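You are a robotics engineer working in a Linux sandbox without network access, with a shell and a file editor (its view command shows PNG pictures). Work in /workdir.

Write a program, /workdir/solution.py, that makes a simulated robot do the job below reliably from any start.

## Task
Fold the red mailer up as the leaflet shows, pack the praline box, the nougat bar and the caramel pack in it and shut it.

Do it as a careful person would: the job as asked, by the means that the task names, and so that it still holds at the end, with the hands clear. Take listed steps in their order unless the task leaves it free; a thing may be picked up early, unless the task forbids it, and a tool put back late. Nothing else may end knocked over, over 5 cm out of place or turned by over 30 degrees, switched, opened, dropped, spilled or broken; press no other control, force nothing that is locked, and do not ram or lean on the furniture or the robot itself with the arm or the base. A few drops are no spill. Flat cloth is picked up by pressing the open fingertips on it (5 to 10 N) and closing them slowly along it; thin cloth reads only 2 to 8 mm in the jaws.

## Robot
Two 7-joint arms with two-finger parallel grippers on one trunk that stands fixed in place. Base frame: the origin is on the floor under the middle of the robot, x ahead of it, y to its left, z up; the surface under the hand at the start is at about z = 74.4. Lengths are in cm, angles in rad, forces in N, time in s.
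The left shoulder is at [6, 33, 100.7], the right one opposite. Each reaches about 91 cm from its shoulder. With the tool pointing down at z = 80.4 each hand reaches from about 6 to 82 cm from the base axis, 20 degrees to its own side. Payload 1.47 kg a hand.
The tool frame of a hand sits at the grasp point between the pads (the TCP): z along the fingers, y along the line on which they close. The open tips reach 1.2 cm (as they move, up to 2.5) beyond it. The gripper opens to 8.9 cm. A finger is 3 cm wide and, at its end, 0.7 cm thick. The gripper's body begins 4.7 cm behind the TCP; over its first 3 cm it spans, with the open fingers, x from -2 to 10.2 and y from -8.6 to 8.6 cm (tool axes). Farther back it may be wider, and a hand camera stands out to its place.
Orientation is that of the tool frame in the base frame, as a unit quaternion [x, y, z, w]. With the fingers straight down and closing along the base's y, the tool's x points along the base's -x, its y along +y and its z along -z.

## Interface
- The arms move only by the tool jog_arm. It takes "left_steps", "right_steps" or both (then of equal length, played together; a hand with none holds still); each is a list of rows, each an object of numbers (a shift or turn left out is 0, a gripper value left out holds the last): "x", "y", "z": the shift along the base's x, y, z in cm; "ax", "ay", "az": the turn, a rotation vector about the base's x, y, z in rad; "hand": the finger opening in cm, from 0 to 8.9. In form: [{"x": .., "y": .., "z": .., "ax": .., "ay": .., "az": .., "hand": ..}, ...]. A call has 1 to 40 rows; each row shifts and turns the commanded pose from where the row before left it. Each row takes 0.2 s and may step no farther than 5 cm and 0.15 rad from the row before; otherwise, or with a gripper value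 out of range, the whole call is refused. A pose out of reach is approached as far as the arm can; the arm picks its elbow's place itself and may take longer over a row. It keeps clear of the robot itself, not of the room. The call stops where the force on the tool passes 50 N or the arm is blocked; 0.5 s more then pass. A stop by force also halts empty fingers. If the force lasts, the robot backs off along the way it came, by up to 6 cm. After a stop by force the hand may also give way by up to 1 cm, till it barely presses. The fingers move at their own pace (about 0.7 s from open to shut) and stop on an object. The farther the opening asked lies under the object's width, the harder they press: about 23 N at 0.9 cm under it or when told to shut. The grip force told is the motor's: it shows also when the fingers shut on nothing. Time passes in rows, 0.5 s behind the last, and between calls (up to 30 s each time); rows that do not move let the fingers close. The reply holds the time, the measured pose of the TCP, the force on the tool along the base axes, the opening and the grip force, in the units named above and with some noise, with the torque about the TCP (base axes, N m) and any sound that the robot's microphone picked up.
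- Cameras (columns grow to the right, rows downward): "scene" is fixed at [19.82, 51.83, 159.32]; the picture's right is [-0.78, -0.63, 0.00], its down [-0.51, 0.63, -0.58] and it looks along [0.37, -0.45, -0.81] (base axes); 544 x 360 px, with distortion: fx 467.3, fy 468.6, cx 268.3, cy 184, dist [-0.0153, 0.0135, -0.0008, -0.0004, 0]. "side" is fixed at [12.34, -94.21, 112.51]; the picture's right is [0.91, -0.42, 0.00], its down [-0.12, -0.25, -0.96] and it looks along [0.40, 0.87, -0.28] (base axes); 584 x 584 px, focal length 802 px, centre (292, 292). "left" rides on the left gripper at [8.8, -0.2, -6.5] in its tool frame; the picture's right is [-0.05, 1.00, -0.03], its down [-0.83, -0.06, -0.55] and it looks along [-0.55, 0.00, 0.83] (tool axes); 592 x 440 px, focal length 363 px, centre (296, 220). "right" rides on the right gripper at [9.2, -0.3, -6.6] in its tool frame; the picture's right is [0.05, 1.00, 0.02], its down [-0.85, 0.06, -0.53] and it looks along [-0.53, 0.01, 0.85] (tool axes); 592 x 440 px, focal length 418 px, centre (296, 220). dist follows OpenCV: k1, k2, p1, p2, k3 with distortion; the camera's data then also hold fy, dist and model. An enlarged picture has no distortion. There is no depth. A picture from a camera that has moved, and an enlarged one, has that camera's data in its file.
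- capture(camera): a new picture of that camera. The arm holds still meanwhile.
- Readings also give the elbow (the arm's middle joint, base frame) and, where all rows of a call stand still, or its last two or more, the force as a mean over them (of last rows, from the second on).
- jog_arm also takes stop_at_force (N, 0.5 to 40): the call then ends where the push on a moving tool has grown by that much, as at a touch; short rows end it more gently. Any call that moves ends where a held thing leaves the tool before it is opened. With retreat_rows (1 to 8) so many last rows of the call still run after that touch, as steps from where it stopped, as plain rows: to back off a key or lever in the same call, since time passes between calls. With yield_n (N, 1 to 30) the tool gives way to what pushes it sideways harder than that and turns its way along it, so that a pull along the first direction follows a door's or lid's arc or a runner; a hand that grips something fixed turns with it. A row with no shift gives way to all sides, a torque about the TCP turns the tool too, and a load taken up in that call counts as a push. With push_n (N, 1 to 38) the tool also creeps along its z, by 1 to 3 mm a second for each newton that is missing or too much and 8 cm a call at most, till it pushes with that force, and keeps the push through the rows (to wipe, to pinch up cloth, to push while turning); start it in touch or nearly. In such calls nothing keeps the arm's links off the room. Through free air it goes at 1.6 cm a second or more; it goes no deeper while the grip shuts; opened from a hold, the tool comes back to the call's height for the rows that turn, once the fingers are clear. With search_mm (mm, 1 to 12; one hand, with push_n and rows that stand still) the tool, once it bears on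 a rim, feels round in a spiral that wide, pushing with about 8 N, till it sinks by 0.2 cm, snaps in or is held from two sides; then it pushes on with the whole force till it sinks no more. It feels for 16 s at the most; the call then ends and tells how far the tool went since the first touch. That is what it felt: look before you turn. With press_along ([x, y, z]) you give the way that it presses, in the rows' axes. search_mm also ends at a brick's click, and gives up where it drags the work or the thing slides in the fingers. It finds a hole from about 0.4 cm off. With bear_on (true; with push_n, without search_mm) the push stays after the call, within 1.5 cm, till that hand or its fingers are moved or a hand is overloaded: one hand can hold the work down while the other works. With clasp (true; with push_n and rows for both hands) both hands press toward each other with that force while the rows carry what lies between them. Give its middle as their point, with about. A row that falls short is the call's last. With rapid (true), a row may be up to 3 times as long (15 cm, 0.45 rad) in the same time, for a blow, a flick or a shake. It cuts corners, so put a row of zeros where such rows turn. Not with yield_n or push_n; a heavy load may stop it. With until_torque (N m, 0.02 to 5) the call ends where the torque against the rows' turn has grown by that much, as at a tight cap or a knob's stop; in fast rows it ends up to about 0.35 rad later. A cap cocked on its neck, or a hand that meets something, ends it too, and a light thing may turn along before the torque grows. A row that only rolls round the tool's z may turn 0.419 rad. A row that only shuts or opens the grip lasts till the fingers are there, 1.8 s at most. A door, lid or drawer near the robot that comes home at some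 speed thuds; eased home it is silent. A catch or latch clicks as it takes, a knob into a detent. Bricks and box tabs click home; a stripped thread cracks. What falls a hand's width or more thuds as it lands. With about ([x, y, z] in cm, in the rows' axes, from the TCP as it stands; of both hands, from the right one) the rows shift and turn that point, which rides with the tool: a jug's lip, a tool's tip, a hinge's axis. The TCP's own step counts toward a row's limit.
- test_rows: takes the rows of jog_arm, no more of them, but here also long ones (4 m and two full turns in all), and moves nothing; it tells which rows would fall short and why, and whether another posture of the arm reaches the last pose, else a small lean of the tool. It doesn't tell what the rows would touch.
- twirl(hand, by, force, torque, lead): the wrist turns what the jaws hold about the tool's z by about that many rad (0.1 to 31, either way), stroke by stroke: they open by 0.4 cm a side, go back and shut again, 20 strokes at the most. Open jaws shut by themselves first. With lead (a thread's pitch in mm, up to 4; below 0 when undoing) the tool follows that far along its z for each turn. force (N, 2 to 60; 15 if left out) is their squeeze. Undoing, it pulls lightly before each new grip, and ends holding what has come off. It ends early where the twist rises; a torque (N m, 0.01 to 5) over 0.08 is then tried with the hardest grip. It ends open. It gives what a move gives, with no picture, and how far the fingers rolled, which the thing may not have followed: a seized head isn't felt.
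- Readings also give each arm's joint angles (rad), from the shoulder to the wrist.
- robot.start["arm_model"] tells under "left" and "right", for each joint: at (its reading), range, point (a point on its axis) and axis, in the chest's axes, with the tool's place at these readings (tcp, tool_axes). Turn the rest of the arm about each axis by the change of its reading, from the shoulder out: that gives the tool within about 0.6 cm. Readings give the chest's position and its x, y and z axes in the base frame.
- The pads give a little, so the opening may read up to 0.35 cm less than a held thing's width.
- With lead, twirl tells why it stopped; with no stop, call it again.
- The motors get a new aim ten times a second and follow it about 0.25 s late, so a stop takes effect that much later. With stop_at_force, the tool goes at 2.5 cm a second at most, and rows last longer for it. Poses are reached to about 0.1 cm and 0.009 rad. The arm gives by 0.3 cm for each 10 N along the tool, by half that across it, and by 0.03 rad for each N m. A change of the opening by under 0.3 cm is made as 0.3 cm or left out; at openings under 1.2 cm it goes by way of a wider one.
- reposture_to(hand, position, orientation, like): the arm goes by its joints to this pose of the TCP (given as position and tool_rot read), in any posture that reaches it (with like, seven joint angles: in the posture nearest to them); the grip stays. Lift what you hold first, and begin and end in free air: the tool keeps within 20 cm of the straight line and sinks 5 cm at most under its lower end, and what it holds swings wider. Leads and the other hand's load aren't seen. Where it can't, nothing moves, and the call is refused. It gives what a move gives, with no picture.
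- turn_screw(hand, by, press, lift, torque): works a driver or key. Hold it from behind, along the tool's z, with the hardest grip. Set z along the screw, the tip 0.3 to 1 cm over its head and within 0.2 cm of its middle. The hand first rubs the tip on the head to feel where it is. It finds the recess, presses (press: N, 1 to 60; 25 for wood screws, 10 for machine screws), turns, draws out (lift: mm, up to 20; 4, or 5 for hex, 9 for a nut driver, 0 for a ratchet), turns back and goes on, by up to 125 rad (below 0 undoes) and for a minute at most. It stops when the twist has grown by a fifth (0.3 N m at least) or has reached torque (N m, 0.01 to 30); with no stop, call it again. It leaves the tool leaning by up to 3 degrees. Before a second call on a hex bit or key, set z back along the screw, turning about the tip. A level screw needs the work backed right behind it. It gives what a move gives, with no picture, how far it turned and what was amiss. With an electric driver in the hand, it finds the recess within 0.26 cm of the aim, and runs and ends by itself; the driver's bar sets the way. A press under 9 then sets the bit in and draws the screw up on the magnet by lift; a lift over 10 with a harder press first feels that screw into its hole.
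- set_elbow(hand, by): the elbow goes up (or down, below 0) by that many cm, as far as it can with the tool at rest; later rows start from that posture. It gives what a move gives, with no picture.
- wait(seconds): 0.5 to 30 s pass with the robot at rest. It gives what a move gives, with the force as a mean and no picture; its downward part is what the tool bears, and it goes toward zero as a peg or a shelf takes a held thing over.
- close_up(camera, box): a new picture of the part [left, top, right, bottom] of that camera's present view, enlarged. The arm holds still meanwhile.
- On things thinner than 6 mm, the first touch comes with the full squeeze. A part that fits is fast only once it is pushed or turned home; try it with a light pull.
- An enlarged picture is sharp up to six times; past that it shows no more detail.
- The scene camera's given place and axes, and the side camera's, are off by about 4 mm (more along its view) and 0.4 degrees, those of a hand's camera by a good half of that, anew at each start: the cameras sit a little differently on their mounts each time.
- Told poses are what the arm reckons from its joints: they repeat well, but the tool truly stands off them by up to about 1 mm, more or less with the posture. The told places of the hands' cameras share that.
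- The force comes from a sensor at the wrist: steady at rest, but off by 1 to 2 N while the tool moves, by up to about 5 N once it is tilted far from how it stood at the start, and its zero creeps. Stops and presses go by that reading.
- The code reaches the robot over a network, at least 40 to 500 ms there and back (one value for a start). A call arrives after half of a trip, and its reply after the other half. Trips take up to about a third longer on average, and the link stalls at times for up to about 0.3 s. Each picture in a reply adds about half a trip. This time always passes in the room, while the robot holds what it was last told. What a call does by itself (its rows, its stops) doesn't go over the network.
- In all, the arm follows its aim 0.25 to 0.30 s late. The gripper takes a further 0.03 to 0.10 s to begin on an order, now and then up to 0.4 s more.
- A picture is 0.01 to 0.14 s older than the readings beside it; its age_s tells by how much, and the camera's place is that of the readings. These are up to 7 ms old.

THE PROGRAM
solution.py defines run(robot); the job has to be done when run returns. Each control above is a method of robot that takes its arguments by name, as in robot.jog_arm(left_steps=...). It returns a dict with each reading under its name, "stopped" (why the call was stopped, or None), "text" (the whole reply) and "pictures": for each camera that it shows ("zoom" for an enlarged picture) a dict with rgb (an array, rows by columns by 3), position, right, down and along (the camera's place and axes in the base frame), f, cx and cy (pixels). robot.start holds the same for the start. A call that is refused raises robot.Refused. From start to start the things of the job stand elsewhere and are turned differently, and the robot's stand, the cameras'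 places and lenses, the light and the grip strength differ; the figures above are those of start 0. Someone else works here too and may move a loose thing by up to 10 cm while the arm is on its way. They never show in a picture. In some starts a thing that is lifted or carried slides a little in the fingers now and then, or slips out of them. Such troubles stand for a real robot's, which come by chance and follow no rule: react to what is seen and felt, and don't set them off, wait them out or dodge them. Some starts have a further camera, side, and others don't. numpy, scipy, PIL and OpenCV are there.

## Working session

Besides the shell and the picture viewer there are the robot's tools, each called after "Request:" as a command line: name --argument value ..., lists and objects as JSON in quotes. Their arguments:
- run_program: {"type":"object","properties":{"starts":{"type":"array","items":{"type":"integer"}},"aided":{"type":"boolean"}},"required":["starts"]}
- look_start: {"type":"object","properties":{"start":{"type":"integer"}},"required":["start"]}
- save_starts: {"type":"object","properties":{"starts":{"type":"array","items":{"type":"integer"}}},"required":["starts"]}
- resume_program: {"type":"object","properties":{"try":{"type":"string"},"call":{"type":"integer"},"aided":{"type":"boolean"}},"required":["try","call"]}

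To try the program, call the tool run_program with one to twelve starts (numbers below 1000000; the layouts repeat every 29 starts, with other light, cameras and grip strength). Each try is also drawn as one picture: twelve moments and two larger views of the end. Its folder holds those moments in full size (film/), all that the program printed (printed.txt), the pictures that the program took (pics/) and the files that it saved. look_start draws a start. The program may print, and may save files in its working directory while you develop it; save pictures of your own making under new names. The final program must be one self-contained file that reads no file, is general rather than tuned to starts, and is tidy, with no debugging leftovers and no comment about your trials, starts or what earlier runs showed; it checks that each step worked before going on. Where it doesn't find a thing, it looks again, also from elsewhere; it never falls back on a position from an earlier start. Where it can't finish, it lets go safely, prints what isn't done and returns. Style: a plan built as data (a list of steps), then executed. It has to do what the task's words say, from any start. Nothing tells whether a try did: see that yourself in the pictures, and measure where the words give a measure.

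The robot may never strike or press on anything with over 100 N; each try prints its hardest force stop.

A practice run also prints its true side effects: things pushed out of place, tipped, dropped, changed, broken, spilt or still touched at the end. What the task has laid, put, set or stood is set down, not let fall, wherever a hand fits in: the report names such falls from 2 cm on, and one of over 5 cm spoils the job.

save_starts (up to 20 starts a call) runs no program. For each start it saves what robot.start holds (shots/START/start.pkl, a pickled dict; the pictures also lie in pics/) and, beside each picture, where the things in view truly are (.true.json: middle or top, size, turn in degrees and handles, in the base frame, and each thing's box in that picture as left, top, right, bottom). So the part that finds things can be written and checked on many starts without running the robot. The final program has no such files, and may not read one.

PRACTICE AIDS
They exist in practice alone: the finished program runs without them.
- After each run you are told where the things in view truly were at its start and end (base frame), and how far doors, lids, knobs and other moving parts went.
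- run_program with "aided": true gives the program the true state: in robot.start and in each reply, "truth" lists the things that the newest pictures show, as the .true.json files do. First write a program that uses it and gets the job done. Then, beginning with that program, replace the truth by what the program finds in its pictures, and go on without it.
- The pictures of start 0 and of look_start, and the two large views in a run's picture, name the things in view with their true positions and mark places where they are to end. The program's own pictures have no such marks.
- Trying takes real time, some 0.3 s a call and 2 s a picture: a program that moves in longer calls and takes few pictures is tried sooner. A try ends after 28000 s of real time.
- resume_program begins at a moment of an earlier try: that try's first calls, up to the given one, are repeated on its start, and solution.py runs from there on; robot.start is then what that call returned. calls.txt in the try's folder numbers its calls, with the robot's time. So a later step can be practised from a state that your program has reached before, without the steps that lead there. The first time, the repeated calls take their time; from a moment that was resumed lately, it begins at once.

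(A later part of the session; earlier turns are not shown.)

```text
truly, at the start (base frame, cm): red mailer middle [40.8, 0.4, 73.4], turned -62.0 degrees; praline box middle [36.6, -23.9, 74.1], turned -132.0 degrees; red mailer inside top [41.2, 0.6, 73.6], turned -62.0 degrees; nougat bar middle [55.0, -35.4, 74.0], turned -171.0 degrees; caramel pack middle [60.4, -23.7, 74.1], turned 43.0 degrees; blue t-shirt middle [54.8, -61.8, 75.5], its own corners (two of the hem, then the upper outer ends) [[49.8, -64.2, 73.6], [55.2, -61.2, 73.5], [58.1, -67.9, 73.4], [50.2, -50.3, 73.4]], the middle of its top edge [59.3, -58.2, 73.5], 22% lying open; red mailer left outer wall middle [34.7, 11.6, 73.4], turned to -0.0 degrees (shut 90.0, open 0.0); red mailer back wall middle [49.1, 4.9, 73.4], turned to -0.0 degrees (shut 90.0, open 0.0); red mailer left back ear middle [43.4, 15.0, 73.4], turned to 0.0 degrees (shut 90.0, open 0.0); red mailer left wall top middle [32.9, 15.0, 73.4], turned to 0.0 degrees (shut 90.0, open 0.0); red mailer front wall middle [32.7, -4.1, 73.4], turned to 0.0 degrees (shut 90.0, open 0.0); red mailer left front ear middle [27.2, 6.2, 73.4], turned to -0.0 degrees (shut 90.0, open 0.0); red mailer left inner wall middle [31.2, 18.2, 73.4], turned to 0.0 degrees (shut 90.0, open 0.0); red mailer right outer wall middle [46.9, -10.9, 73.4], turned to -0.0 degrees (shut 90.0, open 0.0); red mailer right inner wall middle [50.5, -17.5, 73.4], turned to 0.0 degrees (shut 90.0, open 0.0); red mailer left lid wing middle [52.0, 18.7, 73.4], turned to 0.0 degrees (shut 90.0, open 0.0)
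truly, at the end (base frame, cm): red mailer middle [42.2, 0.0, 73.4], turned -69.0 degrees; praline box middle [42.2, -0.2, 74.4], turned -159.0 degrees; red mailer inside top [42.5, 0.1, 73.6], turned -69.0 degrees; nougat bar middle [41.0, -0.6, 76.0], turned 111.0 degrees; caramel pack middle [41.0, -0.4, 77.6], turned 111.0 degrees; red mailer left wall top middle [38.9, 8.4, 80.3], turned to 91.0 degrees (shut 90.0, open 0.0); red mailer right wall top middle [45.4, -8.4, 80.3], turned to 91.2 degrees (shut 90.0, open 0.0); red mailer left outer wall middle [38.8, 8.7, 76.9], turned to 89.6 degrees (shut 90.0, open 0.0); red mailer right outer wall middle [45.6, -8.7, 76.9], turned to 89.6 degrees (shut 90.0, open 0.0); red mailer left lid wing middle [39.5, 7.2, 77.6], turned to 100.9 degrees (shut 90.0, open 0.0); red mailer right front ear middle [42.4, -9.6, 76.8], turned to 89.5 degrees (shut 90.0, open 0.0); red mailer right lid wing middle [45.1, -7.2, 77.6], turned to 100.5 degrees (shut 90.0, open 0.0); red mailer left front ear middle [35.8, 7.2, 76.8], turned to 89.5 degrees (shut 90.0, open 0.0); red mailer left inner wall middle [39.0, 8.0, 76.9], turned to 88.4 degrees (shut 90.0, open 0.0); red mailer right inner wall middle [45.3, -8.1, 76.9], turned to 88.2 degrees (shut 90.0, open 0.0); red mailer left back ear middle [41.9, 9.5, 76.7], turned to 89.5 degrees (shut 90.0, open 0.0)
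truly, parts that move: red mailer left outer wall turns from 90 (shut) to 0 (open) degrees: -0 at the start, -0 to 90.4 on the way, 89.6 at the end; red mailer back wall turns from 90 (shut) to 0 (open) degrees: -0 at the start, -0.1 to 132.5 on the way, 90.8 at the end; red mailer left back ear turns from 90 (shut) to 0 (open) degrees: 0 at the start, 0 to 154.2 on the way, 89.5 at the end; red mailer left wall top turns from 90 (shut) to 0 (open) degrees: 0 at the start, -3.3 to 93 on the way, 91 at the end; red mailer front wall turns from 90 (shut) to 0 (open) degrees: 0 at the start, 0 to 132.4 on the way, 89.4 at the end; red mailer left front ear turns from 90 (shut) to 0 (open) degrees: -0 at the start, -2.1 to 157.9 on the way, 89.5 at the end; red mailer left inner wall turns from 90 (shut) to 0 (open) degrees: 0 at the start, 0 to 129.5 on the way, 88.4 at the end; red mailer right outer wall turns from 90 (shut) to 0 (open) degrees: -0 at the start, -5.7 to 90.5 on the way, 89.6 at the end
The mailer is folded, packed and shut.

start 24: the program ran to its end; ended at 1153 s after 526 calls; force stops 0; side effects: none; picture: runs/101_start24/film.png
truly, at the start (base frame, cm): red mailer middle [38.0, 3.5, 73.9], turned -74.0 degrees; praline box middle [56.2, -14.0, 74.5], turned 167.0 degrees; red mailer inside top [38.4, 3.6, 74.0], turned -74.0 degrees; nougat bar middle [34.4, -21.8, 74.5], turned -41.0 degrees; caramel pack middle [60.4, -25.4, 74.5], turned -146.0 degrees; red mailer back wall middle [47.0, 6.2, 73.9], turned to -0.0 degrees (shut 90.0, open 0.0); red mailer left back ear middle [43.6, 17.3, 73.9], turned to 0.0 degrees (shut 90.0, open 0.0); red mailer lid middle [55.8, 8.7, 73.9], turned to -0.0 degrees (shut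 90.0, open 0.0); red mailer left lid wing middle [52.8, 19.1, 73.9], turned to 0.0 degrees (shut 90.0, open 0.0); red mailer left outer wall middle [34.4, 15.8, 73.9], turned to -0.0 degrees (shut 90.0, open 0.0); red mailer right back ear middle [50.1, -5.1, 73.9], turned to 0.0 degrees (shut 90.0, open 0.0); red mailer left wall top middle [33.3, 19.5, 73.9], turned to 0.0 degrees (shut 90.0, open 0.0); red mailer right lid wing middle [58.8, -1.6, 73.9], turned to 0.0 degrees (shut 90.0, open 0.0); red mailer right outer wall middle [41.5, -8.8, 73.9], turned to -0.0 degrees (shut 90.0, open 0.0); red mailer front wall middle [29.0, 0.9, 73.9], turned to 0.0 degrees (shut 90.0, open 0.0); red mailer tuck flap middle [64.2, 11.2, 73.9], turned to -0.0 degrees (shut 90.0, open 0.0)
truly, at the end (base frame, cm): red mailer middle [41.5, 1.7, 73.9], turned -82.0 degrees; praline box middle [41.8, 1.6, 74.8], turned 8.0 degrees; red mailer inside top [41.9, 1.7, 74.0], turned -82.0 degrees; nougat bar middle [40.4, 1.6, 76.3], turned -82.0 degrees; caramel pack middle [40.3, 1.5, 77.9], turned 97.0 degrees; red mailer left wall top middle [40.3, 10.6, 80.8], turned to 88.7 degrees (shut 90.0, open 0.0); red mailer right wall top middle [42.8, -7.2, 80.8], turned to 90.1 degrees (shut 90.0, open 0.0); red mailer left outer wall middle [40.2, 10.9, 77.3], turned to 89.6 degrees (shut 90.0, open 0.0); red mailer right outer wall middle [42.9, -7.6, 77.3], turned to 89.6 degrees (shut 90.0, open 0.0); red mailer left lid wing middle [40.6, 9.3, 78.0], turned to 101.8 degrees (shut 90.0, open 0.0); red mailer right front ear middle [39.6, -7.7, 77.2], turned to 89.5 degrees (shut 90.0, open 0.0); red mailer left inner wall middle [40.3, 10.2, 77.4], turned to 90.7 degrees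 (shut 90.0, open 0.0); red mailer right lid wing middle [42.8, -6.0, 78.0], turned to 100.3 degrees (shut 90.0, open 0.0); red mailer left front ear middle [37.0, 10.1, 77.2], turned to 89.5 degrees (shut 90.0, open 0.0); red mailer right inner wall middle [42.8, -6.9, 77.4], turned to 89.3 degrees (shut 90.0, open 0.0); red mailer left back ear middle [43.4, 11.1, 77.1], turned to 89.5 degrees (shut 90.0, open 0.0)
truly, parts that move: red mailer back wall turns from 90 (shut) to 0 (open) degrees: -0 at the start, -0.1 to 132 on the way, 90.8 at the end; red mailer left back ear turns from 90 (shut) to 0 (open) degrees: 0 at the start, 0 to 155 on the way, 89.5 at the end; red mailer lid turns from 90 (shut) to 0 (open) degrees: -0 at the start, -10.3 to 91.5 on the way, 91.5 at the end; red mailer left lid wing turns from 90 (shut) to 0 (open) degrees: 0 at the start, 0 to 170.5 on the way, 101.8 at the end; red mailer left outer wall turns from 90 (shut) to 0 (open) degrees: -0 at the start, -0 to 90.5 on the way, 89.6 at the end; red mailer right back ear turns from 90 (shut) to 0 (open) degrees: 0 at the start, -4 to 153.6 on the way, 89.5 at the end; red mailer left wall top turns from 90 (shut) to 0 (open) degrees: 0 at the start, -3.3 to 90.8 on the way, 88.7 at the end; red mailer right lid wing turns from 90 (shut) to 0 (open) degrees: 0 at the start, -4.9 to 168.4 on the way, 100.3 at the end
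The mailer is folded, packed and shut.

start 25: the program ran to its end; ended at 1053 s after 516 calls; force stops 0; side effects: none; picture: runs/101_start25/film.png
truly, at the start (base frame, cm): red mailer middle [49.8, 17.1, 75.0], turned -101.0 degrees; praline box middle [37.5, -28.0, 75.7], turned 48.0 degrees; red mailer inside top [50.2, 17.0, 75.1], turned -101.0 degrees; nougat bar middle [57.5, -9.6, 75.7], turned -123.0 degrees; caramel pack middle [66.8, -21.6, 75.7], turned -87.0 degrees; red mailer front wall middle [40.7, 18.9, 75.0], turned to 0.0 degrees (shut 90.0, open 0.0); red mailer right front ear middle [38.5, 7.5, 75.0], turned to -0.0 degrees (shut 90.0, open 0.0); red mailer right outer wall middle [47.3, 4.5, 75.0], turned to -0.0 degrees (shut 90.0, open 0.0); red mailer right inner wall middle [45.8, -2.8, 75.0], turned to 0.0 degrees (shut 90.0, open 0.0); red mailer left front ear middle [43.1, 30.3, 75.0], turned to -0.0 degrees (shut 90.0, open 0.0); red mailer right wall top middle [46.6, 0.8, 75.0], turned to 0.0 degrees (shut 90.0, open 0.0); red mailer back wall middle [59.0, 15.2, 75.0], turned to -0.0 degrees (shut 90.0, open 0.0); red mailer left outer wall middle [52.3, 29.6, 75.0], turned to -0.0 degrees (shut 90.0, open 0.0); red mailer right back ear middle [56.6, 3.9, 75.0], turned to 0.0 degrees (shut 90.0, open 0.0); red mailer left wall top middle [53.1, 33.3, 75.0], turned to 0.0 degrees (shut 90.0, open 0.0); red mailer left back ear middle [61.1, 26.7, 75.0], turned to 0.0 degrees (shut 90.0, open 0.0)
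truly, at the end (base frame, cm): red mailer middle [51.9, 17.3, 75.0], turned -97.0 degrees; praline box middle [52.0, 17.3, 76.0], turned 173.0 degrees; red mailer inside top [52.3, 17.3, 75.1], turned -97.0 degrees; nougat bar middle [50.8, 17.5, 77.7], turned -97.0 degrees; caramel pack middle [50.6, 17.6, 79.4], turned -98.0 degrees; red mailer right wall top middle [50.8, 8.4, 81.9], turned to 89.1 degrees (shut 90.0, open 0.0); red mailer left wall top middle [53.0, 26.3, 81.9], turned to 91.9 degrees (shut 90.0, open 0.0); red mailer right outer wall middle [50.8, 8.1, 78.5], turned to 89.6 degrees (shut 90.0, open 0.0); red mailer left outer wall middle [53.0, 26.6, 78.5], turned to 89.6 degrees (shut 90.0, open 0.0); red mailer right front ear middle [47.6, 8.8, 78.3], turned to 89.5 degrees (shut 90.0, open 0.0); red mailer right lid wing middle [51.1, 9.7, 79.1], turned to 100.9 degrees (shut 90.0, open 0.0); red mailer left lid wing middle [53.0, 25.0, 79.1], turned to 100.1 degrees (shut 90.0, open 0.0); red mailer right inner wall middle [50.9, 8.8, 78.5], turned to 90.3 degrees (shut 90.0, open 0.0); red mailer left front ear middle [49.7, 26.7, 78.3], turned to 89.5 degrees (shut 90.0, open 0.0); red mailer left inner wall middle [52.9, 25.9, 78.5], turned to 87.6 degrees (shut 90.0, open 0.0); red mailer left back ear middle [56.2, 25.9, 78.3], turned to 89.5 degrees (shut 90.0, open 0.0)
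truly, parts that move: red mailer front wall turns from 90 (shut) to 0 (open) degrees: 0 at the start, 0 to 132.9 on the way, 89.6 at the end; red mailer right front ear turns from 90 (shut) to 0 (open) degrees: -0 at the start, -0 to 157.6 on the way, 89.5 at the end; red mailer right outer wall turns from 90 (shut) to 0 (open) degrees: -0 at the start, -5.9 to 90.5 on the way, 89.6 at the end; red mailer right inner wall turns from 90 (shut) to 0 (open) degrees: 0 at the start, 0 to 130.3 on the way, 90.3 at the end; red mailer left front ear turns from 90 (shut) to 0 (open) degrees: -0 at the start, -2.1 to 158.3 on the way, 89.5 at the end; red mailer right wall top turns from 90 (shut) to 0 (open) degrees: 0 at the start, -2.8 to 91.5 on the way, 89.1 at the end; red mailer back wall turns from 90 (shut) to 0 (open) degrees: -0 at the start, -0.1 to 132.4 on the way, 90.8 at the end; red mailer left outer wall turns from 90 (shut) to 0 (open) degrees: -0 at the start, -0 to 90.4 on the way, 89.6 at the end
The mailer is folded, packed and shut.

start 26: the program ran to its end; ended at 1494 s after 606 calls; force stops 0; side effects: none; picture: runs/101_start26/film.png
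truly, at the start (base frame, cm): red mailer middle [37.8, 12.7, 73.3], turned -49.0 degrees; praline box middle [26.7, -13.5, 73.9], turned -46.0 degrees; red mailer inside top [38.1, 13.0, 73.4], turned -49.0 degrees; nougat bar middle [41.2, -22.6, 73.9], turned 27.0 degrees; caramel pack middle [54.9, -28.8, 73.9], turned 57.0 degrees; red mailer front wall middle [30.7, 6.6, 73.3], turned to 0.0 degrees (shut 90.0, open 0.0); red mailer back wall middle [44.9, 18.8, 73.3], turned to -0.0 degrees (shut 90.0, open 0.0); red mailer right outer wall middle [46.1, 3.0, 73.3], turned to -0.0 degrees (shut 90.0, open 0.0); blue t-shirt middle [52.7, -58.5, 75.3], its own corners (two of the hem, then the upper outer ends) [[47.8, -61.1, 73.4], [53.1, -57.9, 73.3], [56.3, -64.5, 73.2], [47.7, -47.3, 73.3]], the middle of its top edge [57.1, -54.8, 73.3], 22% lying open; red mailer left outer wall middle [29.4, 22.4, 73.3], turned to -0.0 degrees (shut 90.0, open 0.0); red mailer right front ear middle [38.4, -2.1, 73.3], turned to -0.0 degrees (shut 90.0, open 0.0); red mailer left front ear middle [23.2, 15.5, 73.3], turned to -0.0 degrees (shut 90.0, open 0.0); red mailer right back ear middle [52.3, 9.9, 73.3], turned to 0.0 degrees (shut 90.0, open 0.0); red mailer left back ear middle [37.1, 27.5, 73.3], turned to 0.0 degrees (shut 90.0, open 0.0); red mailer right wall top middle [48.6, 0.1, 73.3], turned to 0.0 degrees (shut 90.0, open 0.0); red mailer right inner wall middle [51.0, -2.7, 73.3], turned to 0.0 degrees (shut 90.0, open 0.0)
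truly, at the end (base frame, cm): red mailer middle [41.4, 11.3, 73.3], turned -85.0 degrees; praline box middle [41.8, 11.3, 74.2], turned 4.0 degrees; red mailer inside top [41.8, 11.3, 73.4], turned -85.0 degrees; nougat bar middle [40.5, 11.3, 75.8], turned 94.0 degrees; caramel pack middle [40.3, 11.2, 77.3], turned 94.0 degrees; red mailer right wall top middle [42.2, 2.3, 80.2], turned to 90.6 degrees (shut 90.0, open 0.0); red mailer left wall top middle [40.6, 20.3, 80.2], turned to 91.6 degrees (shut 90.0, open 0.0); red mailer right outer wall middle [42.2, 2.0, 76.7], turned to 89.6 degrees (shut 90.0, open 0.0); red mailer right front ear middle [38.9, 2.0, 76.6], turned to 89.5 degrees (shut 90.0, open 0.0); red mailer left outer wall middle [40.6, 20.6, 76.7], turned to 89.6 degrees (shut 90.0, open 0.0); red mailer right lid wing middle [42.2, 3.6, 77.4], turned to 100.3 degrees (shut 90.0, open 0.0); red mailer left lid wing middle [40.9, 19.0, 77.4], turned to 101.1 degrees (shut 90.0, open 0.0); red mailer right inner wall middle [42.1, 2.7, 76.8], turned to 88.8 degrees (shut 90.0, open 0.0); red mailer left front ear middle [37.4, 20.0, 76.6], turned to 89.5 degrees (shut 90.0, open 0.0); red mailer left inner wall middle [40.7, 19.9, 76.8], turned to 87.8 degrees (shut 90.0, open 0.0); red mailer left back ear middle [43.8, 20.5, 76.5], turned to 89.5 degrees (shut 90.0, open 0.0)
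truly, parts that move: red mailer front wall turns from 90 (shut) to 0 (open) degrees: 0 at the start, 0 to 132.7 on the way, 89.4 at the end; red mailer back wall turns from 90 (shut) to 0 (open) degrees: -0 at the start, -0.1 to 132.3 on the way, 90.8 at the end; red mailer right outer wall turns from 90 (shut) to 0 (open) degrees: -0 at the start, -5.4 to 90.5 on the way, 89.6 at the end; red mailer left outer wall turns from 90 (shut) to 0 (open) degrees: -0 at the start, -0 to 90.5 on the way, 89.6 at the end; red mailer right front ear turns from 90 (shut) to 0 (open) degrees: -0 at the start, -0 to 155.7 on the way, 89.5 at the end; red mailer left front ear turns from 90 (shut) to 0 (open) degrees: -0 at the start, -1.9 to 158.1 on the way, 89.5 at the end; red mailer right back ear turns from 90 (shut) to 0 (open) degrees: 0 at the start, -4.8 to 153.8 on the way, 89.5 at the end; red mailer left back ear turns from 90 (shut) to 0 (open) degrees: 0 at the start, 0 to 154.5 on the way, 89.5 at the end
Could not pack the caramel pack: stopped in row 5 (right hand): the held thing left the tool; the commanded pose is now the measured one
The mailer is folded, packed and shut.
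```

```bash
cd /workdir && md5sum solution.py dev/final_solution.py && ls dev && wc -l dev/core.py dev/see.py dev/fold.py dev/plan.py dev/stub.py && ls runs | tail -15
```

```text
e7c400c7f7111f9ef680c099eeebc22a  solution.py
e7c400c7f7111f9ef680c099eeebc22a  dev/final_solution.py
core.py
data.py
dbg.py
e1.py
e10.py
e11.py
e12.py
e13.py
e14.py
e15.py
e16.py
e17.py
e2.py
e3.py
e4.py
e5.py
e6.py
e7.py
e8.py
e9.py
ed.py
emu
emu.py
feas.py
final.py
final_solution.py
fold.py
fold_old.py
geo.py
kin.py
l
lib0.py
mc.py
mk
mont.py
old
ortho.py
p
plan.py
rs
s
see.py
stub.py
t1.py
t2.py
t3.py
t4.py
tile.py
why.py
  403 dev/core.py
  215 dev/see.py
  719 dev/fold.py
   59 dev/plan.py
   73 dev/stub.py
 1469 total
100_start129
100_start130
100_start150
101_start15
101_start16
101_start17
101_start18
101_start19
101_start20
101_start21
101_start22
101_start23
101_start24
101_start25
101_start26
```

```bash
cd /workdir && cat dev/core.py
```

```text
"""Folds the red mailer up, packs the three sweets in it and shuts it.

Places are given in the mailer's frame, in cm and degrees: the origin is on the table under the middle of the
base, u points to the lid, v to the left and w up. A pose is the TCP's place, the tool's axes and the opening.
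"""
import itertools
import re
from collections import namedtuple
from contextlib import suppress
from functools import partial

import cv2
import numpy as np
from scipy import ndimage
from scipy.optimize import least_squares
from scipy.spatial.transform import Rotation as Rot

U, V, W = np.eye(3)
LEFT, RIGHT = 1, -1
BACK, FRONT = 1, -1
NAME = {LEFT: "left", RIGHT: "right"}
CARD = 0.3
RIM = 7.05
LID_CREASE = np.array([5.9, 0, RIM])
WIDE = 8.6
CRUISE = 31
EASY = 0.3
TRIES = 4
SWEET_HEIGHT = 1.6
RED = 0.62
MOUNT_DOUBT = (0.25, 0.25, 0.4, 0.004, 0.004, 0.004)

Sweet = namedtuple("Sweet", "colour length width")


class Trouble(Exception):
    """A step did not work."""


def require(condition, complaint):
    if not condition:
        raise Trouble(complaint)


# ---------------------------------------------------------------- geometry

def vec(*v):
    return np.array(v, float)


def unit(v):
    return np.asarray(v, float) / np.linalg.norm(v, axis=-1, keepdims=True)


def sin(deg):
    return np.sin(np.radians(deg))


def cos(deg):
    return np.cos(np.radians(deg))


def heading(deg):
    return vec(cos(deg), sin(deg), 0)


def bearing(v):
    return np.degrees(np.arctan2(v[1], v[0]))


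def turn(axis, deg):
    return Rot.from_rotvec(unit(axis) * np.radians(deg)).as_matrix()


def on_arc(hinge, out, radius, angle):
    return hinge + radius * (cos(angle) * out + sin(angle) * W)


def swung(pose, hinge, axis, angle):
    """The pose turned about a crease."""
    spin = turn(axis, angle)
    return hinge + spin @ (pose[0] - hinge), spin @ pose[1], pose[2]


def facing(camera, u=0.0, v=0.0):
    """Tool axes with the fingers down and the camera on the given side; the wrist leans by u and v degrees."""
    x = unit(camera)
    down = np.column_stack([x, np.cross(-W, x), -W])
    if abs(x[0]) > abs(x[1]):
        return turn(U, -v) @ turn(V, u) @ down
    return turn(V, u) @ turn(U, -v) @ down


def leaning(camera, lean):
    """Tool axes with the wrist leaning toward the camera's side."""
    return turn(np.cross(W, camera), lean) @ facing(camera)


def tip_reach(opening):
    """How far the fingertips stand beyond the TCP: the fingers swing on links."""
    return np.sqrt(5.5 ** 2 - (opening / 2 - 0.9) ** 2) - 3.0


def tips_at(point, axes, opening):
    """The pose that puts the point midway between the fingertips there."""
    return np.asarray(point, float) - tip_reach(opening) * axes[:, 2], axes, opening


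def pad_offset(axes, opening, side):
    """From the TCP to the end of the pad on the given side, at the height of that finger's lowest corner."""
    corner = 1.25 * abs(axes[2, 0]) + 0.35 * (1 - np.hypot(axes[2, 1], axes[2, 2]))
    return tip_reach(opening) * axes[:, 2] + np.sign(axes[:, 1] @ side) * opening / 2 * axes[:, 1] - corner * W


def pad_at(point, axes, opening, side):
    return np.asarray(point, float) - pad_offset(axes, opening, side), axes, opening


def lifted(pose, height):
    return vec(*pose[0][:2], max(pose[0][2], height)), *pose[1:]


def backed(pose, distance=5):
    return pose[0] - distance * pose[1][:, 2], *pose[1:]


def spread(path, step):
    """Fills a path in, from after its first pose, so that no two poses are farther apart than a row may go."""
    poses = []
    for (point, axes, _), (goal, tool, opening) in zip(path, path[1:]):
        spin = Rot.from_matrix(tool @ axes.T).as_rotvec()
        n = int(max(np.linalg.norm(goal - point) / step, np.linalg.norm(spin) / 0.145) - 1e-6) + 1
        poses += [(point + t * (goal - point), Rot.from_rotvec(t * spin).as_matrix() @ axes, opening)
                  for t in np.arange(1, n + 1) / n]
    return poses


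class Frame:
    """A level frame that stands in the base frame."""

    def __init__(self, origin, yaw):
        self.origin, self.yaw, self.axes = np.array(origin, float), yaw, turn(W, yaw)

    def to_base(self, points):
        return self.origin + np.asarray(points) @ self.axes.T

    def from_base(self, points):
        return (np.asarray(points) - self.origin) @ self.axes

    def poses_to_base(self, poses):
        return [(self.to_base(point), self.axes @ axes, opening) for point, axes, opening in poses]

    def poses_from(self, other, poses):
        return Frame(self.from_base(other.origin), other.yaw - self.yaw).poses_to_base(poses)

    def moved(self, u, v, yaw, w=0.0):
        return Frame(self.to_base((u, v, w)), self.yaw + yaw)

    def distance(self, other):
        return np.linalg.norm(other.origin - self.origin) + abs(other.yaw - self.yaw) / 3


WORKPLACE = Frame((48, 12, 74.2), 0)


# ---------------------------------------------------------------- the arms

class Chain:
    """An arm's joints, for trying a stroke out from many postures at once."""

    BULK = np.transpose([(0, 0, -8), (0, 0, -24), (7, 0, -8)])

    def __init__(self, model, chest):
        self.rest, self.axes = np.array(model["at"]), np.array(model["axis"])
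        self.low, self.high = np.transpose(model["range"])
        self.shoulder = np.add(chest, model["point"][0])
        self.links = np.diff(model["point"] + [model["tcp"]], axis=0)
        self.tool = np.transpose(model["tool_axes"])
        self.cross = np.array([np.cross(np.eye(3), axis) for axis in self.axes])

    def forward(self, q):
        """For each posture: the places of the joints and the TCP, the joints' axes and the tool's axes."""
        angle = (q - self.rest)[..., None, None]
        turns = np.eye(3) + np.sin(angle) * self.cross + (1 - np.cos(angle)) * (self.cross @ self.cross)
        turns = np.stack(list(itertools.accumulate(turns.swapaxes(0, 1), np.matmul)), 1)
        links = np.einsum("njab,jb->nja", turns, self.links)
        places = self.shoulder + np.cumsum(np.concatenate([0 * links[:, :1], links], 1), 1)
        return places, np.einsum("njab,jb->nja", turns, self.axes), turns[:, -1] @ self.tool

    def solve(self, q, pose, rounds, damping, firm=False):
        """Brings the postures to the pose by the least motion; also gives the leeway left, in rad.

        For a firm press the arm has to keep farther away from singular postures.
        """
        for _ in range(rounds):
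            places, axes, tool = self.forward(q)
            miss = np.hstack([pose[0] - places[:, -1], 30 * Rot.from_matrix(pose[1] @ tool.swapaxes(1, 2)).as_rotvec()])
            rates = np.concatenate([np.cross(axes, places[:, -1:] - places[:, :-1]), 30 * axes], 2)
            damped = rates.swapaxes(1, 2) @ rates + damping * np.eye(6)
            change = (rates @ np.linalg.solve(damped, miss[..., None]))[..., 0]
            q = np.clip(q + change / np.maximum(1, 2.5 * np.abs(change).max(1, keepdims=True)), self.low, self.high)
        places -= self.shoulder
        hand = places[:, -1:] + (tool @ self.BULK).swapaxes(1, 2)
        hand[..., 2] = np.maximum(hand[..., 2], 0)
        ends = np.delete(np.minimum(q - self.low, self.high - q), 3, 1).min(1)
        stretched, twisted = q[:, 3] - 0.5, 2.5 - np.abs(q[:, 4])
        bulge_at_shoulder = (q[:, 1] < 0) & (q[:, 2] * self.axes[0, 2] < 0)
        folded = 3 * (3.17 - 0.2 * np.minimum(q[:, 2] ** 2, 1.5 + 0.6 * bulge_at_shoulder) - q[:, 3])
        singular = (np.linalg.svd(rates, compute_uv=False)[:, -1] - 2.5) / 15 + (0 if firm else 0.21)
        spare = [ends, stretched, twisted, folded, singular, (np.linalg.norm(hand, axis=2).min(1) - 12.5) / 10,
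                 (places[:, 3, 2] + 0.4 * np.minimum(places[:, 3, 0], 0)) / 30]
        return q, np.where(np.linalg.norm(miss, axis=1) < 0.3, np.min(spare, 0), -np.linalg.norm(miss, axis=1) / 30)

    def leeway(self, q, poses, firm):
        """The least leeway that each posture keeps along the poses; a joint that has to race has none."""
        least = np.full(len(q), EASY)
        for pose in poses:
            last, (q, spare) = q, self.solve(q, pose, 4, 0.2, firm)
            least = np.min([least, spare, 0.8 - np.abs(q - last).max(1)], 0)
        return least

    def posture(self, poses, firm):
        """The leeway and the joints of the best posture to begin the poses in; a high elbow is preferred."""
        outward = self.axes[0, 2] * np.radians(bearing(poses[0][0] - self.shoulder))
        seeds = [(outward - swivel, pitch, swivel, 1.7, 0, 1.2, roll) for swivel, pitch, roll
                 in itertools.product(np.linspace(-1.5, 1.5, 7), (-0.7, 0.7), (-2.5, 0, 2.5))]
        q, _ = self.solve(np.array(seeds), poses[0], 25, 4)
        least = self.leeway(q, poses, firm)
        best = np.argmax(least - 0.02 * np.abs(q[:, [2, 4]]).sum(1))
        return least[best], q[best]


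class Arms:
    """Both arms, moved by poses in the mailer's frame."""

    def __init__(self, robot, frame):
        self.robot, self.reply, self.frame = robot, robot.start, frame
        self.aim = {h: self.measured(h) for h in NAME}
        self.chains = {h: Chain(robot.start["arm_model"][NAME[h]], robot.start["chest position"]) for h in NAME}
        self.carrying, self.clicks = False, 0

    def measured(self, h):
        return (np.array(self.reply[NAME[h] + "_position"], float),
                Rot.from_quat(self.reply[NAME[h] + "_tool_rot"]).as_matrix())

    def place(self, h):
        return self.frame.from_base(self.measured(h)[0])

    def width(self, h):
        return self.reply[NAME[h] + "_width"]

    def force(self, h):
        return np.array(self.reply[NAME[h] + "_wrist_force"], float) @ self.frame.axes

    def shoulder(self, h):
        return self.frame.from_base(self.chains[h].shoulder)

    def shifted(self, h, by=(0, 0, 0), opening=None):
        """The pose that was last asked for, shifted."""
        point, axes = self.aim[h]
        return self.frame.from_base(point) + by, self.frame.axes.T @ axes, opening

    def rows(self, h, poses):
        point, axes = self.aim[h]
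        rows = []
        for goal, tool, opening in poses:
            change = np.r_[goal - point, Rot.from_matrix(tool @ axes.T).as_rotvec()]
            rows.append(dict(zip(("x", "y", "z", "ax", "ay", "az"), map(float, change))))
            if opening is not None:
                rows[-1]["hand"] = float(np.clip(opening, 0, 8.9))
            point, axes = goal, tool
        return rows

    def parted(self, why):
        """Whether a call stopped only because card that was being pushed has left the fingers."""
        return bool(why) and "left the tool" in why and not self.carrying

    def move_both(self, paths, step=3.0, slack=0.6, resume=True, **options):
        """Plays the paths together, falling short by no more than the slack; tells whether a touch ended them."""
        for _ in range(30):
            if not any(paths.values()):
                return False
            paths = {h: spread([self.shifted(h), *path], step) for h, path in paths.items() if path}
            count = min(40, max(map(len, paths.values())))
            batch = {h: self.frame.poses_to_base((path + path[-1:] * count)[:count]) for h, path in paths.items()}
            self.reply = self.robot.jog_arm(**{NAME[h] + "_steps": self.rows(h, batch[h]) for h in batch}, **options)
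            why, short = self.reply["stopped"], re.search(r"out of reach.*?row (\d+)", self.reply["text"])
            self.clicks += "click" in self.reply["text"]
            for h in batch:
                self.aim[h] = self.measured(h) if why or short or "push_n" in options else batch[h][-1][:2]
            if self.parted(why):
                if not resume:
                    return False
                count = max(1, int(re.search(r"row (\d+)", why).group(1)) - 1)
            elif why:
                require("as much as was asked" in why, why)
                return True
            elif short:
                first = int(short.group(1))
                misses = np.max([[np.linalg.norm(pose[0] - self.aim[h][0]) for pose in batch[h][first - 1:]]
                                 for h in batch], 0)
                require(misses.min() < slack, "a pose is out of reach")
                count = first + misses.argmin()
            paths = {h: path[count:] for h, path in paths.items()}
        raise Trouble("the hand makes no headway")

    def move(self, h, path, step=3.0, **options):
        return self.move_both({h: path}, step, **options)

    def touch(self, h, by, force=3.0, step=0.1):
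        """Creeps by that shift till the hand meets something; tells whether it did."""
        return self.move(h, [self.shifted(h, by)], step, stop_at_force=force)

    def grip(self, h, opening):
        self.move(h, [self.shifted(h, opening=opening)] * 2)
        return self.width(h)

    def push(self, h, pose, force, rows=5, stay=False):
        self.move(h, [pose] * rows, push_n=force, press_along=[0, 0, -1], bear_on=stay)

    def bear_down(self, h, force):
        """Keeps pressing straight down, with the sideways strain taken out."""
        idle = self.force(h)
        self.push(h, self.shifted(h), force, 3, stay=True)
        strain = (self.force(h) - idle) * (1, 1, 0)
        self.push(h, self.shifted(h, strain / 15), force, 3, stay=True)

    def lean_in(self, h, force):
        """Sinks in short steps till the hand presses with about that force, metered by the arm's own give."""
        for _ in range(18):
            if (missing := min(force - self.force(h)[2], 45 - np.linalg.norm(self.force(h)))) > 2:
                self.move(h, [self.shifted(h, -min(missing / 45, 0.3) * W)] * 2, resume=False)

    def wait(self, seconds):
        self.reply = self.robot.wait(seconds=seconds)

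    def aloft(self, h, pose):
        """The pose lifted clear of everything, and drawn in where the arm would not reach that far."""
        point, axes, opening = lifted(pose, CRUISE)
        while True:
            wrist = (point - self.shoulder(h)) @ axes - 24.7 * W
            if np.hypot(wrist[2], np.hypot(*wrist[:2]) - 7.6) < 62.5:
                return point, axes, opening
            point = point - 0.3 * heading(bearing(point - self.shoulder(h)))

    def way_down(self, h, pose):
        return [self.aloft(h, pose)] + [lifted(pose, max(pose[0][2] + 3, 11)), pose] * int(pose[0][2] < CRUISE)

    def posture(self, h, stroke, firm=False):
        path = self.way_down(h, stroke[0]) + list(stroke[1:]) + self.way_down(h, stroke[-1])[1::-1]
        return self.chains[h].posture(self.frame.poses_to_base(path[:1] + spread(path, 6)), firm)

    def leeway(self, strokes, floor=-np.inf):
        """The least leeway in any of these (hand, stroke) pairs; it is not worked out below the floor."""
        least = EASY
        for h, stroke in strokes:
            if least > floor:
                least = min(least, self.posture(h, stroke)[0])
        return least

    def easiest(self, ways, strokes, enough=EASY):
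        """The first way whose strokes leave the joints enough leeway, or else the one that leaves the most."""
        best, most = None, -np.inf
        for way in ways:
            if most < enough and (leeway := self.leeway(strokes(way), most)) > most:
                best, most = way, leeway
        st(self, 'way %.2f %s' % (most, best))
        return best

    def rise(self, h):
        if self.shifted(h)[0][2] < CRUISE - 0.5:
            self.move(h, self.way_down(h, self.shifted(h))[1::-1], 4.5, slack=5)

    def descend(self, h, pose, force=10):
        require(not self.move(h, [pose], 1, stop_at_force=force), "something is in the hand's way")

    def cross_to(self, h, pose, joints):
        """Goes to the pose by the joints; if no way leads straight to that posture, by way of any other."""
        point, axes, _ = self.frame.poses_to_base([pose])[0]
        go = partial(self.robot.reposture_to, hand=NAME[h], position=point.tolist(),
                     orientation=Rot.from_matrix(axes).as_quat().tolist())
        for _ in range(3):
            try:
                self.reply = go(like=joints.tolist())
            except self.robot.Refused:
                self.reply = go()
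                with suppress(self.robot.Refused):
                    self.reply = go(like=joints.tolist())
            why = self.reply["stopped"]
            self.aim[h] = self.measured(h) if why else (point, axes)
            if not self.parted(why):
                break
        require(not why, why)

    def travel(self, h, *stroke, firm=False, force=10):
        """Crosses over to the start of a stroke, in a posture that suits all of it, and feels its way down."""
        self.rise(h)
        above, *down = self.way_down(h, stroke[0])
        self.cross_to(h, above, self.posture(h, stroke, firm)[1])
        st(self, 'tight %s %.2f %s' % (NAME[h], self.posture(h, stroke, firm)[0], np.round(self.joints(h), 2) if firm else ''))
        self.move(h, down[:1] or [above], 4.5, slack=1.5)
        if down:
            self.descend(h, down[1], force)
```

```bash
cd /workdir && cat dev/see.py
```

```text
# ---------------------------------------------------------------- seeing the mailer

def traced(*corners):
    """Pairs of close points along edges of the mailer's left half; the card lies to the left of their direction."""
    return np.array([(a + t * (b - a), a + t * (b - a) + 0.05 * unit(b - a))
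                     for a, b in itertools.pairwise(np.array([(*corner, CARD)[:3] for corner in corners]))
                     for t in np.linspace(0, 1, int(np.linalg.norm(b - a) / 0.45) + 2)[1:-1]]).reshape(-1, 2, 3)


def on_side(h, edges):
    return edges if h == LEFT else edges[:, ::-1] * (1, -1, 1)


HALF_BLANK = traced((30.55, 0), (30.55, 6.4), (29.15, 7.75), (23.9, 7.75), (21.5, 14.2), (17.85, 14.2), (14.9, 12.05),
                    (13.5, 10.1), (12.55, 10), (12.4, 12), (11, 14.5), (6.05, 14.5), (6.05, 16.2), (5.65, 16.4),
                    (5.33, 23.6), (-5.33, 23.6), (-5.65, 16.4), (-6.05, 16.2), (-6.05, 14.5), (-11, 14.5),
                    (-12.4, 12), (-12.6, 9.2), (-12.8, 9), (-12.8, 1))
BLANK = np.vstack([on_side(h, HALF_BLANK) for h in NAME])
HALF_BOX = np.vstack([traced((6, 9.45, 3), (6, 9.32, 0.15), (-5.95, 9.32, 0.15), (-5.95, 9.45, RIM)),
                      traced((-5.66, 8, RIM), (-5.66, 1, RIM)), traced((-5.66, -1, RIM), (-5.66, -7, RIM))])


def fixed_edges(raised, h):
    """The edges on that hand's side that do not depend on how far a crease has sprung back."""
    if ("side", h) in raised:
        return on_side(h, HALF_BOX)
    u, v, _ = HALF_BLANK[:, 0].T
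    flat = [(v > 14.6) | (u * end < 0) | (("wall", end) not in raised) for end in (FRONT, BACK)]
    return on_side(h, HALF_BLANK[np.all(flat, 0)])


class View:
    """A hand camera's picture, as logarithms: of its brightness, and of its red and its blue over its green."""

    def __init__(self, picture, mount, table=None):
        logs = np.log(cv2.GaussianBlur(picture["rgb"].astype(np.float32), (0, 0), 0.7) + 6)
        self.light, self.red, self.blue = logs[..., 1], logs[..., 0] - logs[..., 1], logs[..., 2] - logs[..., 1]
        self.position, self.axes = picture["position"], np.transpose([picture[k] for k in ("right", "down", "along")])
        self.focal, self.centre = picture["f"], vec(picture["cx"], picture["cy"])
        self.mount, self.table = mount, table

    def project(self, points):
        local = ((points - self.position) @ self.axes - self.mount[:3]) @ Rot.from_rotvec(self.mount[3:]).as_matrix()
        return self.centre + self.focal * local[..., :2] / np.maximum(local[..., 2:], 1)

    def across(self, edges, offsets):
        """For each edge, the pixels that lie so many cm outside it, and their direction."""
        pixels = self.project(edges)
        outward = unit(pixels[..., 1, ::-1] - pixels[..., 0, ::-1]) * (-1, 1)
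        scale = self.focal / np.linalg.norm(edges[..., :1, :] - self.position, axis=-1, keepdims=True)
        return pixels[..., :1, :] + scale * np.reshape(offsets, (-1, 1)) * outward[..., None, :], outward

    def contrast(self, edges):
        """The share of the edges that have red inside and none outside."""
        inside, outside = np.moveaxis(sample(self.red, self.across(edges, (-1, 1))[0]), -1, 0)
        return np.mean((inside > RED) & (inside - outside > 0.3), -1)

    def surroundings(self, edges):
        """The red and the blue of the lighter half of what lies outside the edges."""
        light, red, blue = (sample(image, self.across(edges, 1.5)[0]) for image in (self.light, self.red, self.blue))
        lit = light > np.nanmedian(light) - 0.2
        return np.median(red[lit]), np.median(blue[lit])

    def borders(self, edges, reach):
        """Where the red ends near each edge: which edges show that, the pixels and the outward directions."""
        pixels, outward = self.across(edges, np.arange(-reach - 0.3, reach + 0.301, 0.02))
        profile = np.clip(sample(self.red, pixels), 0.1, 1.1)
        fall = -np.nan_to_num(ndimage.gaussian_filter1d(profile, 7, order=1, mode="nearest"))
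        best = fall.argmax(1)
        clear = (fall.max(1) > 0.011) & (best >= 15) & (best < fall.shape[1] - 15)
        return clear, pixels[clear, best[clear]], outward[clear]


def sample(image, pixels):
    """The picture's values at these pixels, NaN outside it."""
    return ndimage.map_coordinates(image, np.moveaxis(pixels[..., ::-1], -1, 0), np.float32, order=1, cval=np.nan)


def search(view, edges, frame, reach, turns):
    """The place on a grid round the frame at which the edges fit the picture best."""
    shifts = np.array(list(itertools.product(*[np.arange(-reach, reach + 0.1, 1.25)] * 2, [0])))
    scores = [view.contrast(frame.moved(0, 0, yaw).to_base(edges[::len(edges) // 80 + 1]) + shifts[:, None, None])
              - 0.004 * np.linalg.norm(shifts, axis=1) - 0.001 * abs(yaw) for yaw in turns]
    i, j = np.unravel_index(np.argmax(scores), np.shape(scores))
    return Frame(frame.origin + shifts[j], frame.yaw + turns[i])


def fit(views, edges, frame, mounts=(), height_doubt=0.0):
    """Lays the edges on the pictures, correcting the given camera mounts; gives the frame and the least share met."""
    doubts = np.r_[3, 3, 10, height_doubt, np.tile(MOUNT_DOUBT, len(mounts))]

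    def adopt(values):
        values = values * doubts
        for mount, value in zip(mounts, values[4:].reshape(-1, 6)):
            mount[:] = value
        return frame.moved(*values[:4])

    def misses(values):
        points = adopt(values).to_base(edges[:, 0])
        return [((view.project(points[clear]) - pixels) * outward).sum(1)
                for view, (clear, pixels, outward) in zip(views, found)]

    def costs(values):
        miss = np.concatenate(misses(values))
        return np.r_[np.sign(miss) * np.sqrt(np.log1p((miss / (3 * reach)) ** 2)), 2 * values]

    best = np.zeros(len(doubts))
    for reach in (2, 1, 0.7, 0.7) if mounts else (1.3, 1, 0.6, 0.35, 0.3):
        found = [view.borders(adopt(best).to_base(edges), reach) for view in views]
        best = least_squares(costs, best).x
    place = adopt(best)
    in_sight = [np.isfinite(sample(view.red, view.project(place.to_base(edges[:, 0])))).sum() for view in views]
    met = [np.sum(np.abs(miss) < 2) for miss in misses(best)]
    return place, np.min(met / np.maximum(in_sight, 0.7 * len(edges)))


# ---------------------------------------------------------------- seeing the sweets

def wrapping(view, sweet, margin=1.0):
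    """The pixels that have the colour of that sweet's wrapping, judged against the table's."""
    red, blue = view.red - view.table[0], view.blue - view.table[1]
    shine = np.interp(view.light - np.percentile(view.light, 70), (-2, 0, 2), (-0.4, 0, 1.2))
    return {"blue": (blue - red > 0.3 * margin) & (view.blue > -0.17) & (view.red < 0.3),
            "green": (red < -0.16 * margin) & (view.red < 0.03) & (view.blue < -0.15),
            "yellow": (shine - blue > 0.33 * margin) & (view.blue < -0.45) & (np.abs(view.red - 0.27) < 0.33),
            }[sweet.colour]


def wrapping_at_box(view, sweet):
    """The same against the red card: there yellow may be dull in the shade, or look green where it is overexposed."""
    if sweet.colour == "yellow":
        return wrapping(view, sweet) | (view.blue < -0.3) & (view.red < -0.7 * view.blue)
    return wrapping(view, sweet) & (view.light < 5.4)


def grid(first, second, height, step):
    return np.stack(np.meshgrid(np.arange(*first, step), np.arange(*second, step), [height]), -1)[:, :, 0]


def top_face(corners, eye):
    """The middle, direction, length and width of a sweet's top, from an outline that may take in its sides."""
    short, long = sorted(np.diff(corners[:3], axis=0), key=np.linalg.norm)
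    middle, sizes = corners.mean(0) * (1, 1, 0), []
    for side in (long, short):
        aside, size = (eye - middle) @ unit(side), np.linalg.norm(side)
        flank = max(abs(aside) - size / 2, 0) * SWEET_HEIGHT / (eye[2] - SWEET_HEIGHT)
        middle = middle - np.sign(aside) * flank / 2 * unit(side)
        sizes.append(size - flank - 0.08)
    return middle, unit(long), *sizes


def outlines(mask):
    """The large patches of a mask, with their lettering filled in."""
    mask = mask.astype(np.uint8)
    for how, size in ((cv2.MORPH_CLOSE, 5), (cv2.MORPH_OPEN, 9)):
        mask = cv2.morphologyEx(mask, how, cv2.getStructuringElement(cv2.MORPH_ELLIPSE, (size, size)))
        patches, _ = cv2.findContours(mask, cv2.RETR_EXTERNAL, cv2.CHAIN_APPROX_SIMPLE)
        cv2.fillPoly(mask, patches, 1)
    return [patch for patch in patches if cv2.contourArea(patch) > 1000]


def spot_sweet(view, frame, sweet, slack, margin):
    """The top face of the patch that looks most like the sweet, or None; the slack is for its proportions."""
    eye = frame.from_base(view.position)
    plane = grid((-45, 45), (-45, 45), SWEET_HEIGHT, 0.1) + eye * (1, 1, 0)
    best, least = None, 1.0
    for patch in outlines(sample(wrapping(view, sweet, margin), view.project(frame.to_base(plane))) > 0.5):
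        box = cv2.minAreaRect(patch)
        middle, axis, length, width = top_face(plane[0, 0] + 0.1 * np.c_[cv2.boxPoints(box), np.zeros(4)], eye)
        to_scale = length * sweet.width / sweet.length
        unlike = max(abs(length / sweet.length - 1) / 0.2, abs(to_scale - width) / slack,
                     (1 - cv2.contourArea(patch) / np.prod(box[1])) / 0.3)
        if unlike < least:
            best, least = (middle, axis, length, (width + to_scale) / 2), unlike
    return best


def slippage(view, sweet, length, middle, along):
    """How far the sweet has slid lengthwise in the fingers, judged by its end; 0 if its colour does not show."""
    strip = grid((1.5, 9), (-1, 1), 0, 0.05)
    share = sample(wrapping_at_box(view, sweet), view.project(Frame(middle, bearing(along)).to_base(strip))).mean(0)
    end = strip[0, np.nancumsum(share - 0.3).argmax(), 0] + 0.15
    return end - length / 2 if end > 2 else 0.0


class Job(Arms):
    """The arms and their cameras, with what is known of the mailer."""

    def __init__(self, robot):
        super().__init__(robot, WORKPLACE)
        self.mounts, self.tables = {h: np.zeros(6) for h in NAME}, {}
        self.holds, self.raised = {}, set()

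    def view(self, h):
        return View(self.robot.capture(camera=NAME[h])["pictures"][NAME[h]], self.mounts[h], self.tables.get(h))

    def look(self, h, share=0.6):
        """Takes the mailer's place from a new picture; tells whether that share of its edges is there."""
        view, edges = self.view(h), fixed_edges(self.raised, h)
        frame, met = fit([view], edges, search(view, edges, self.frame, 12.5, range(-24, 25, 4)))
        if met > share:
            self.frame = frame
        st(self, 'look %s %.2f' % (NAME[h], met))
        return met > share

    def covered(self, view, mask, points):
        """Which of these places the mask covers in the picture."""
        return sample(mask, view.project(self.frame.to_base(points))) > 0.5

    def sees_card(self, h, points):
        view = self.view(h)
        st(self, 'card %.2f' % self.covered(view, view.red > RED, points).mean())
        return self.covered(view, view.red > RED, points).mean() > 0.35
```

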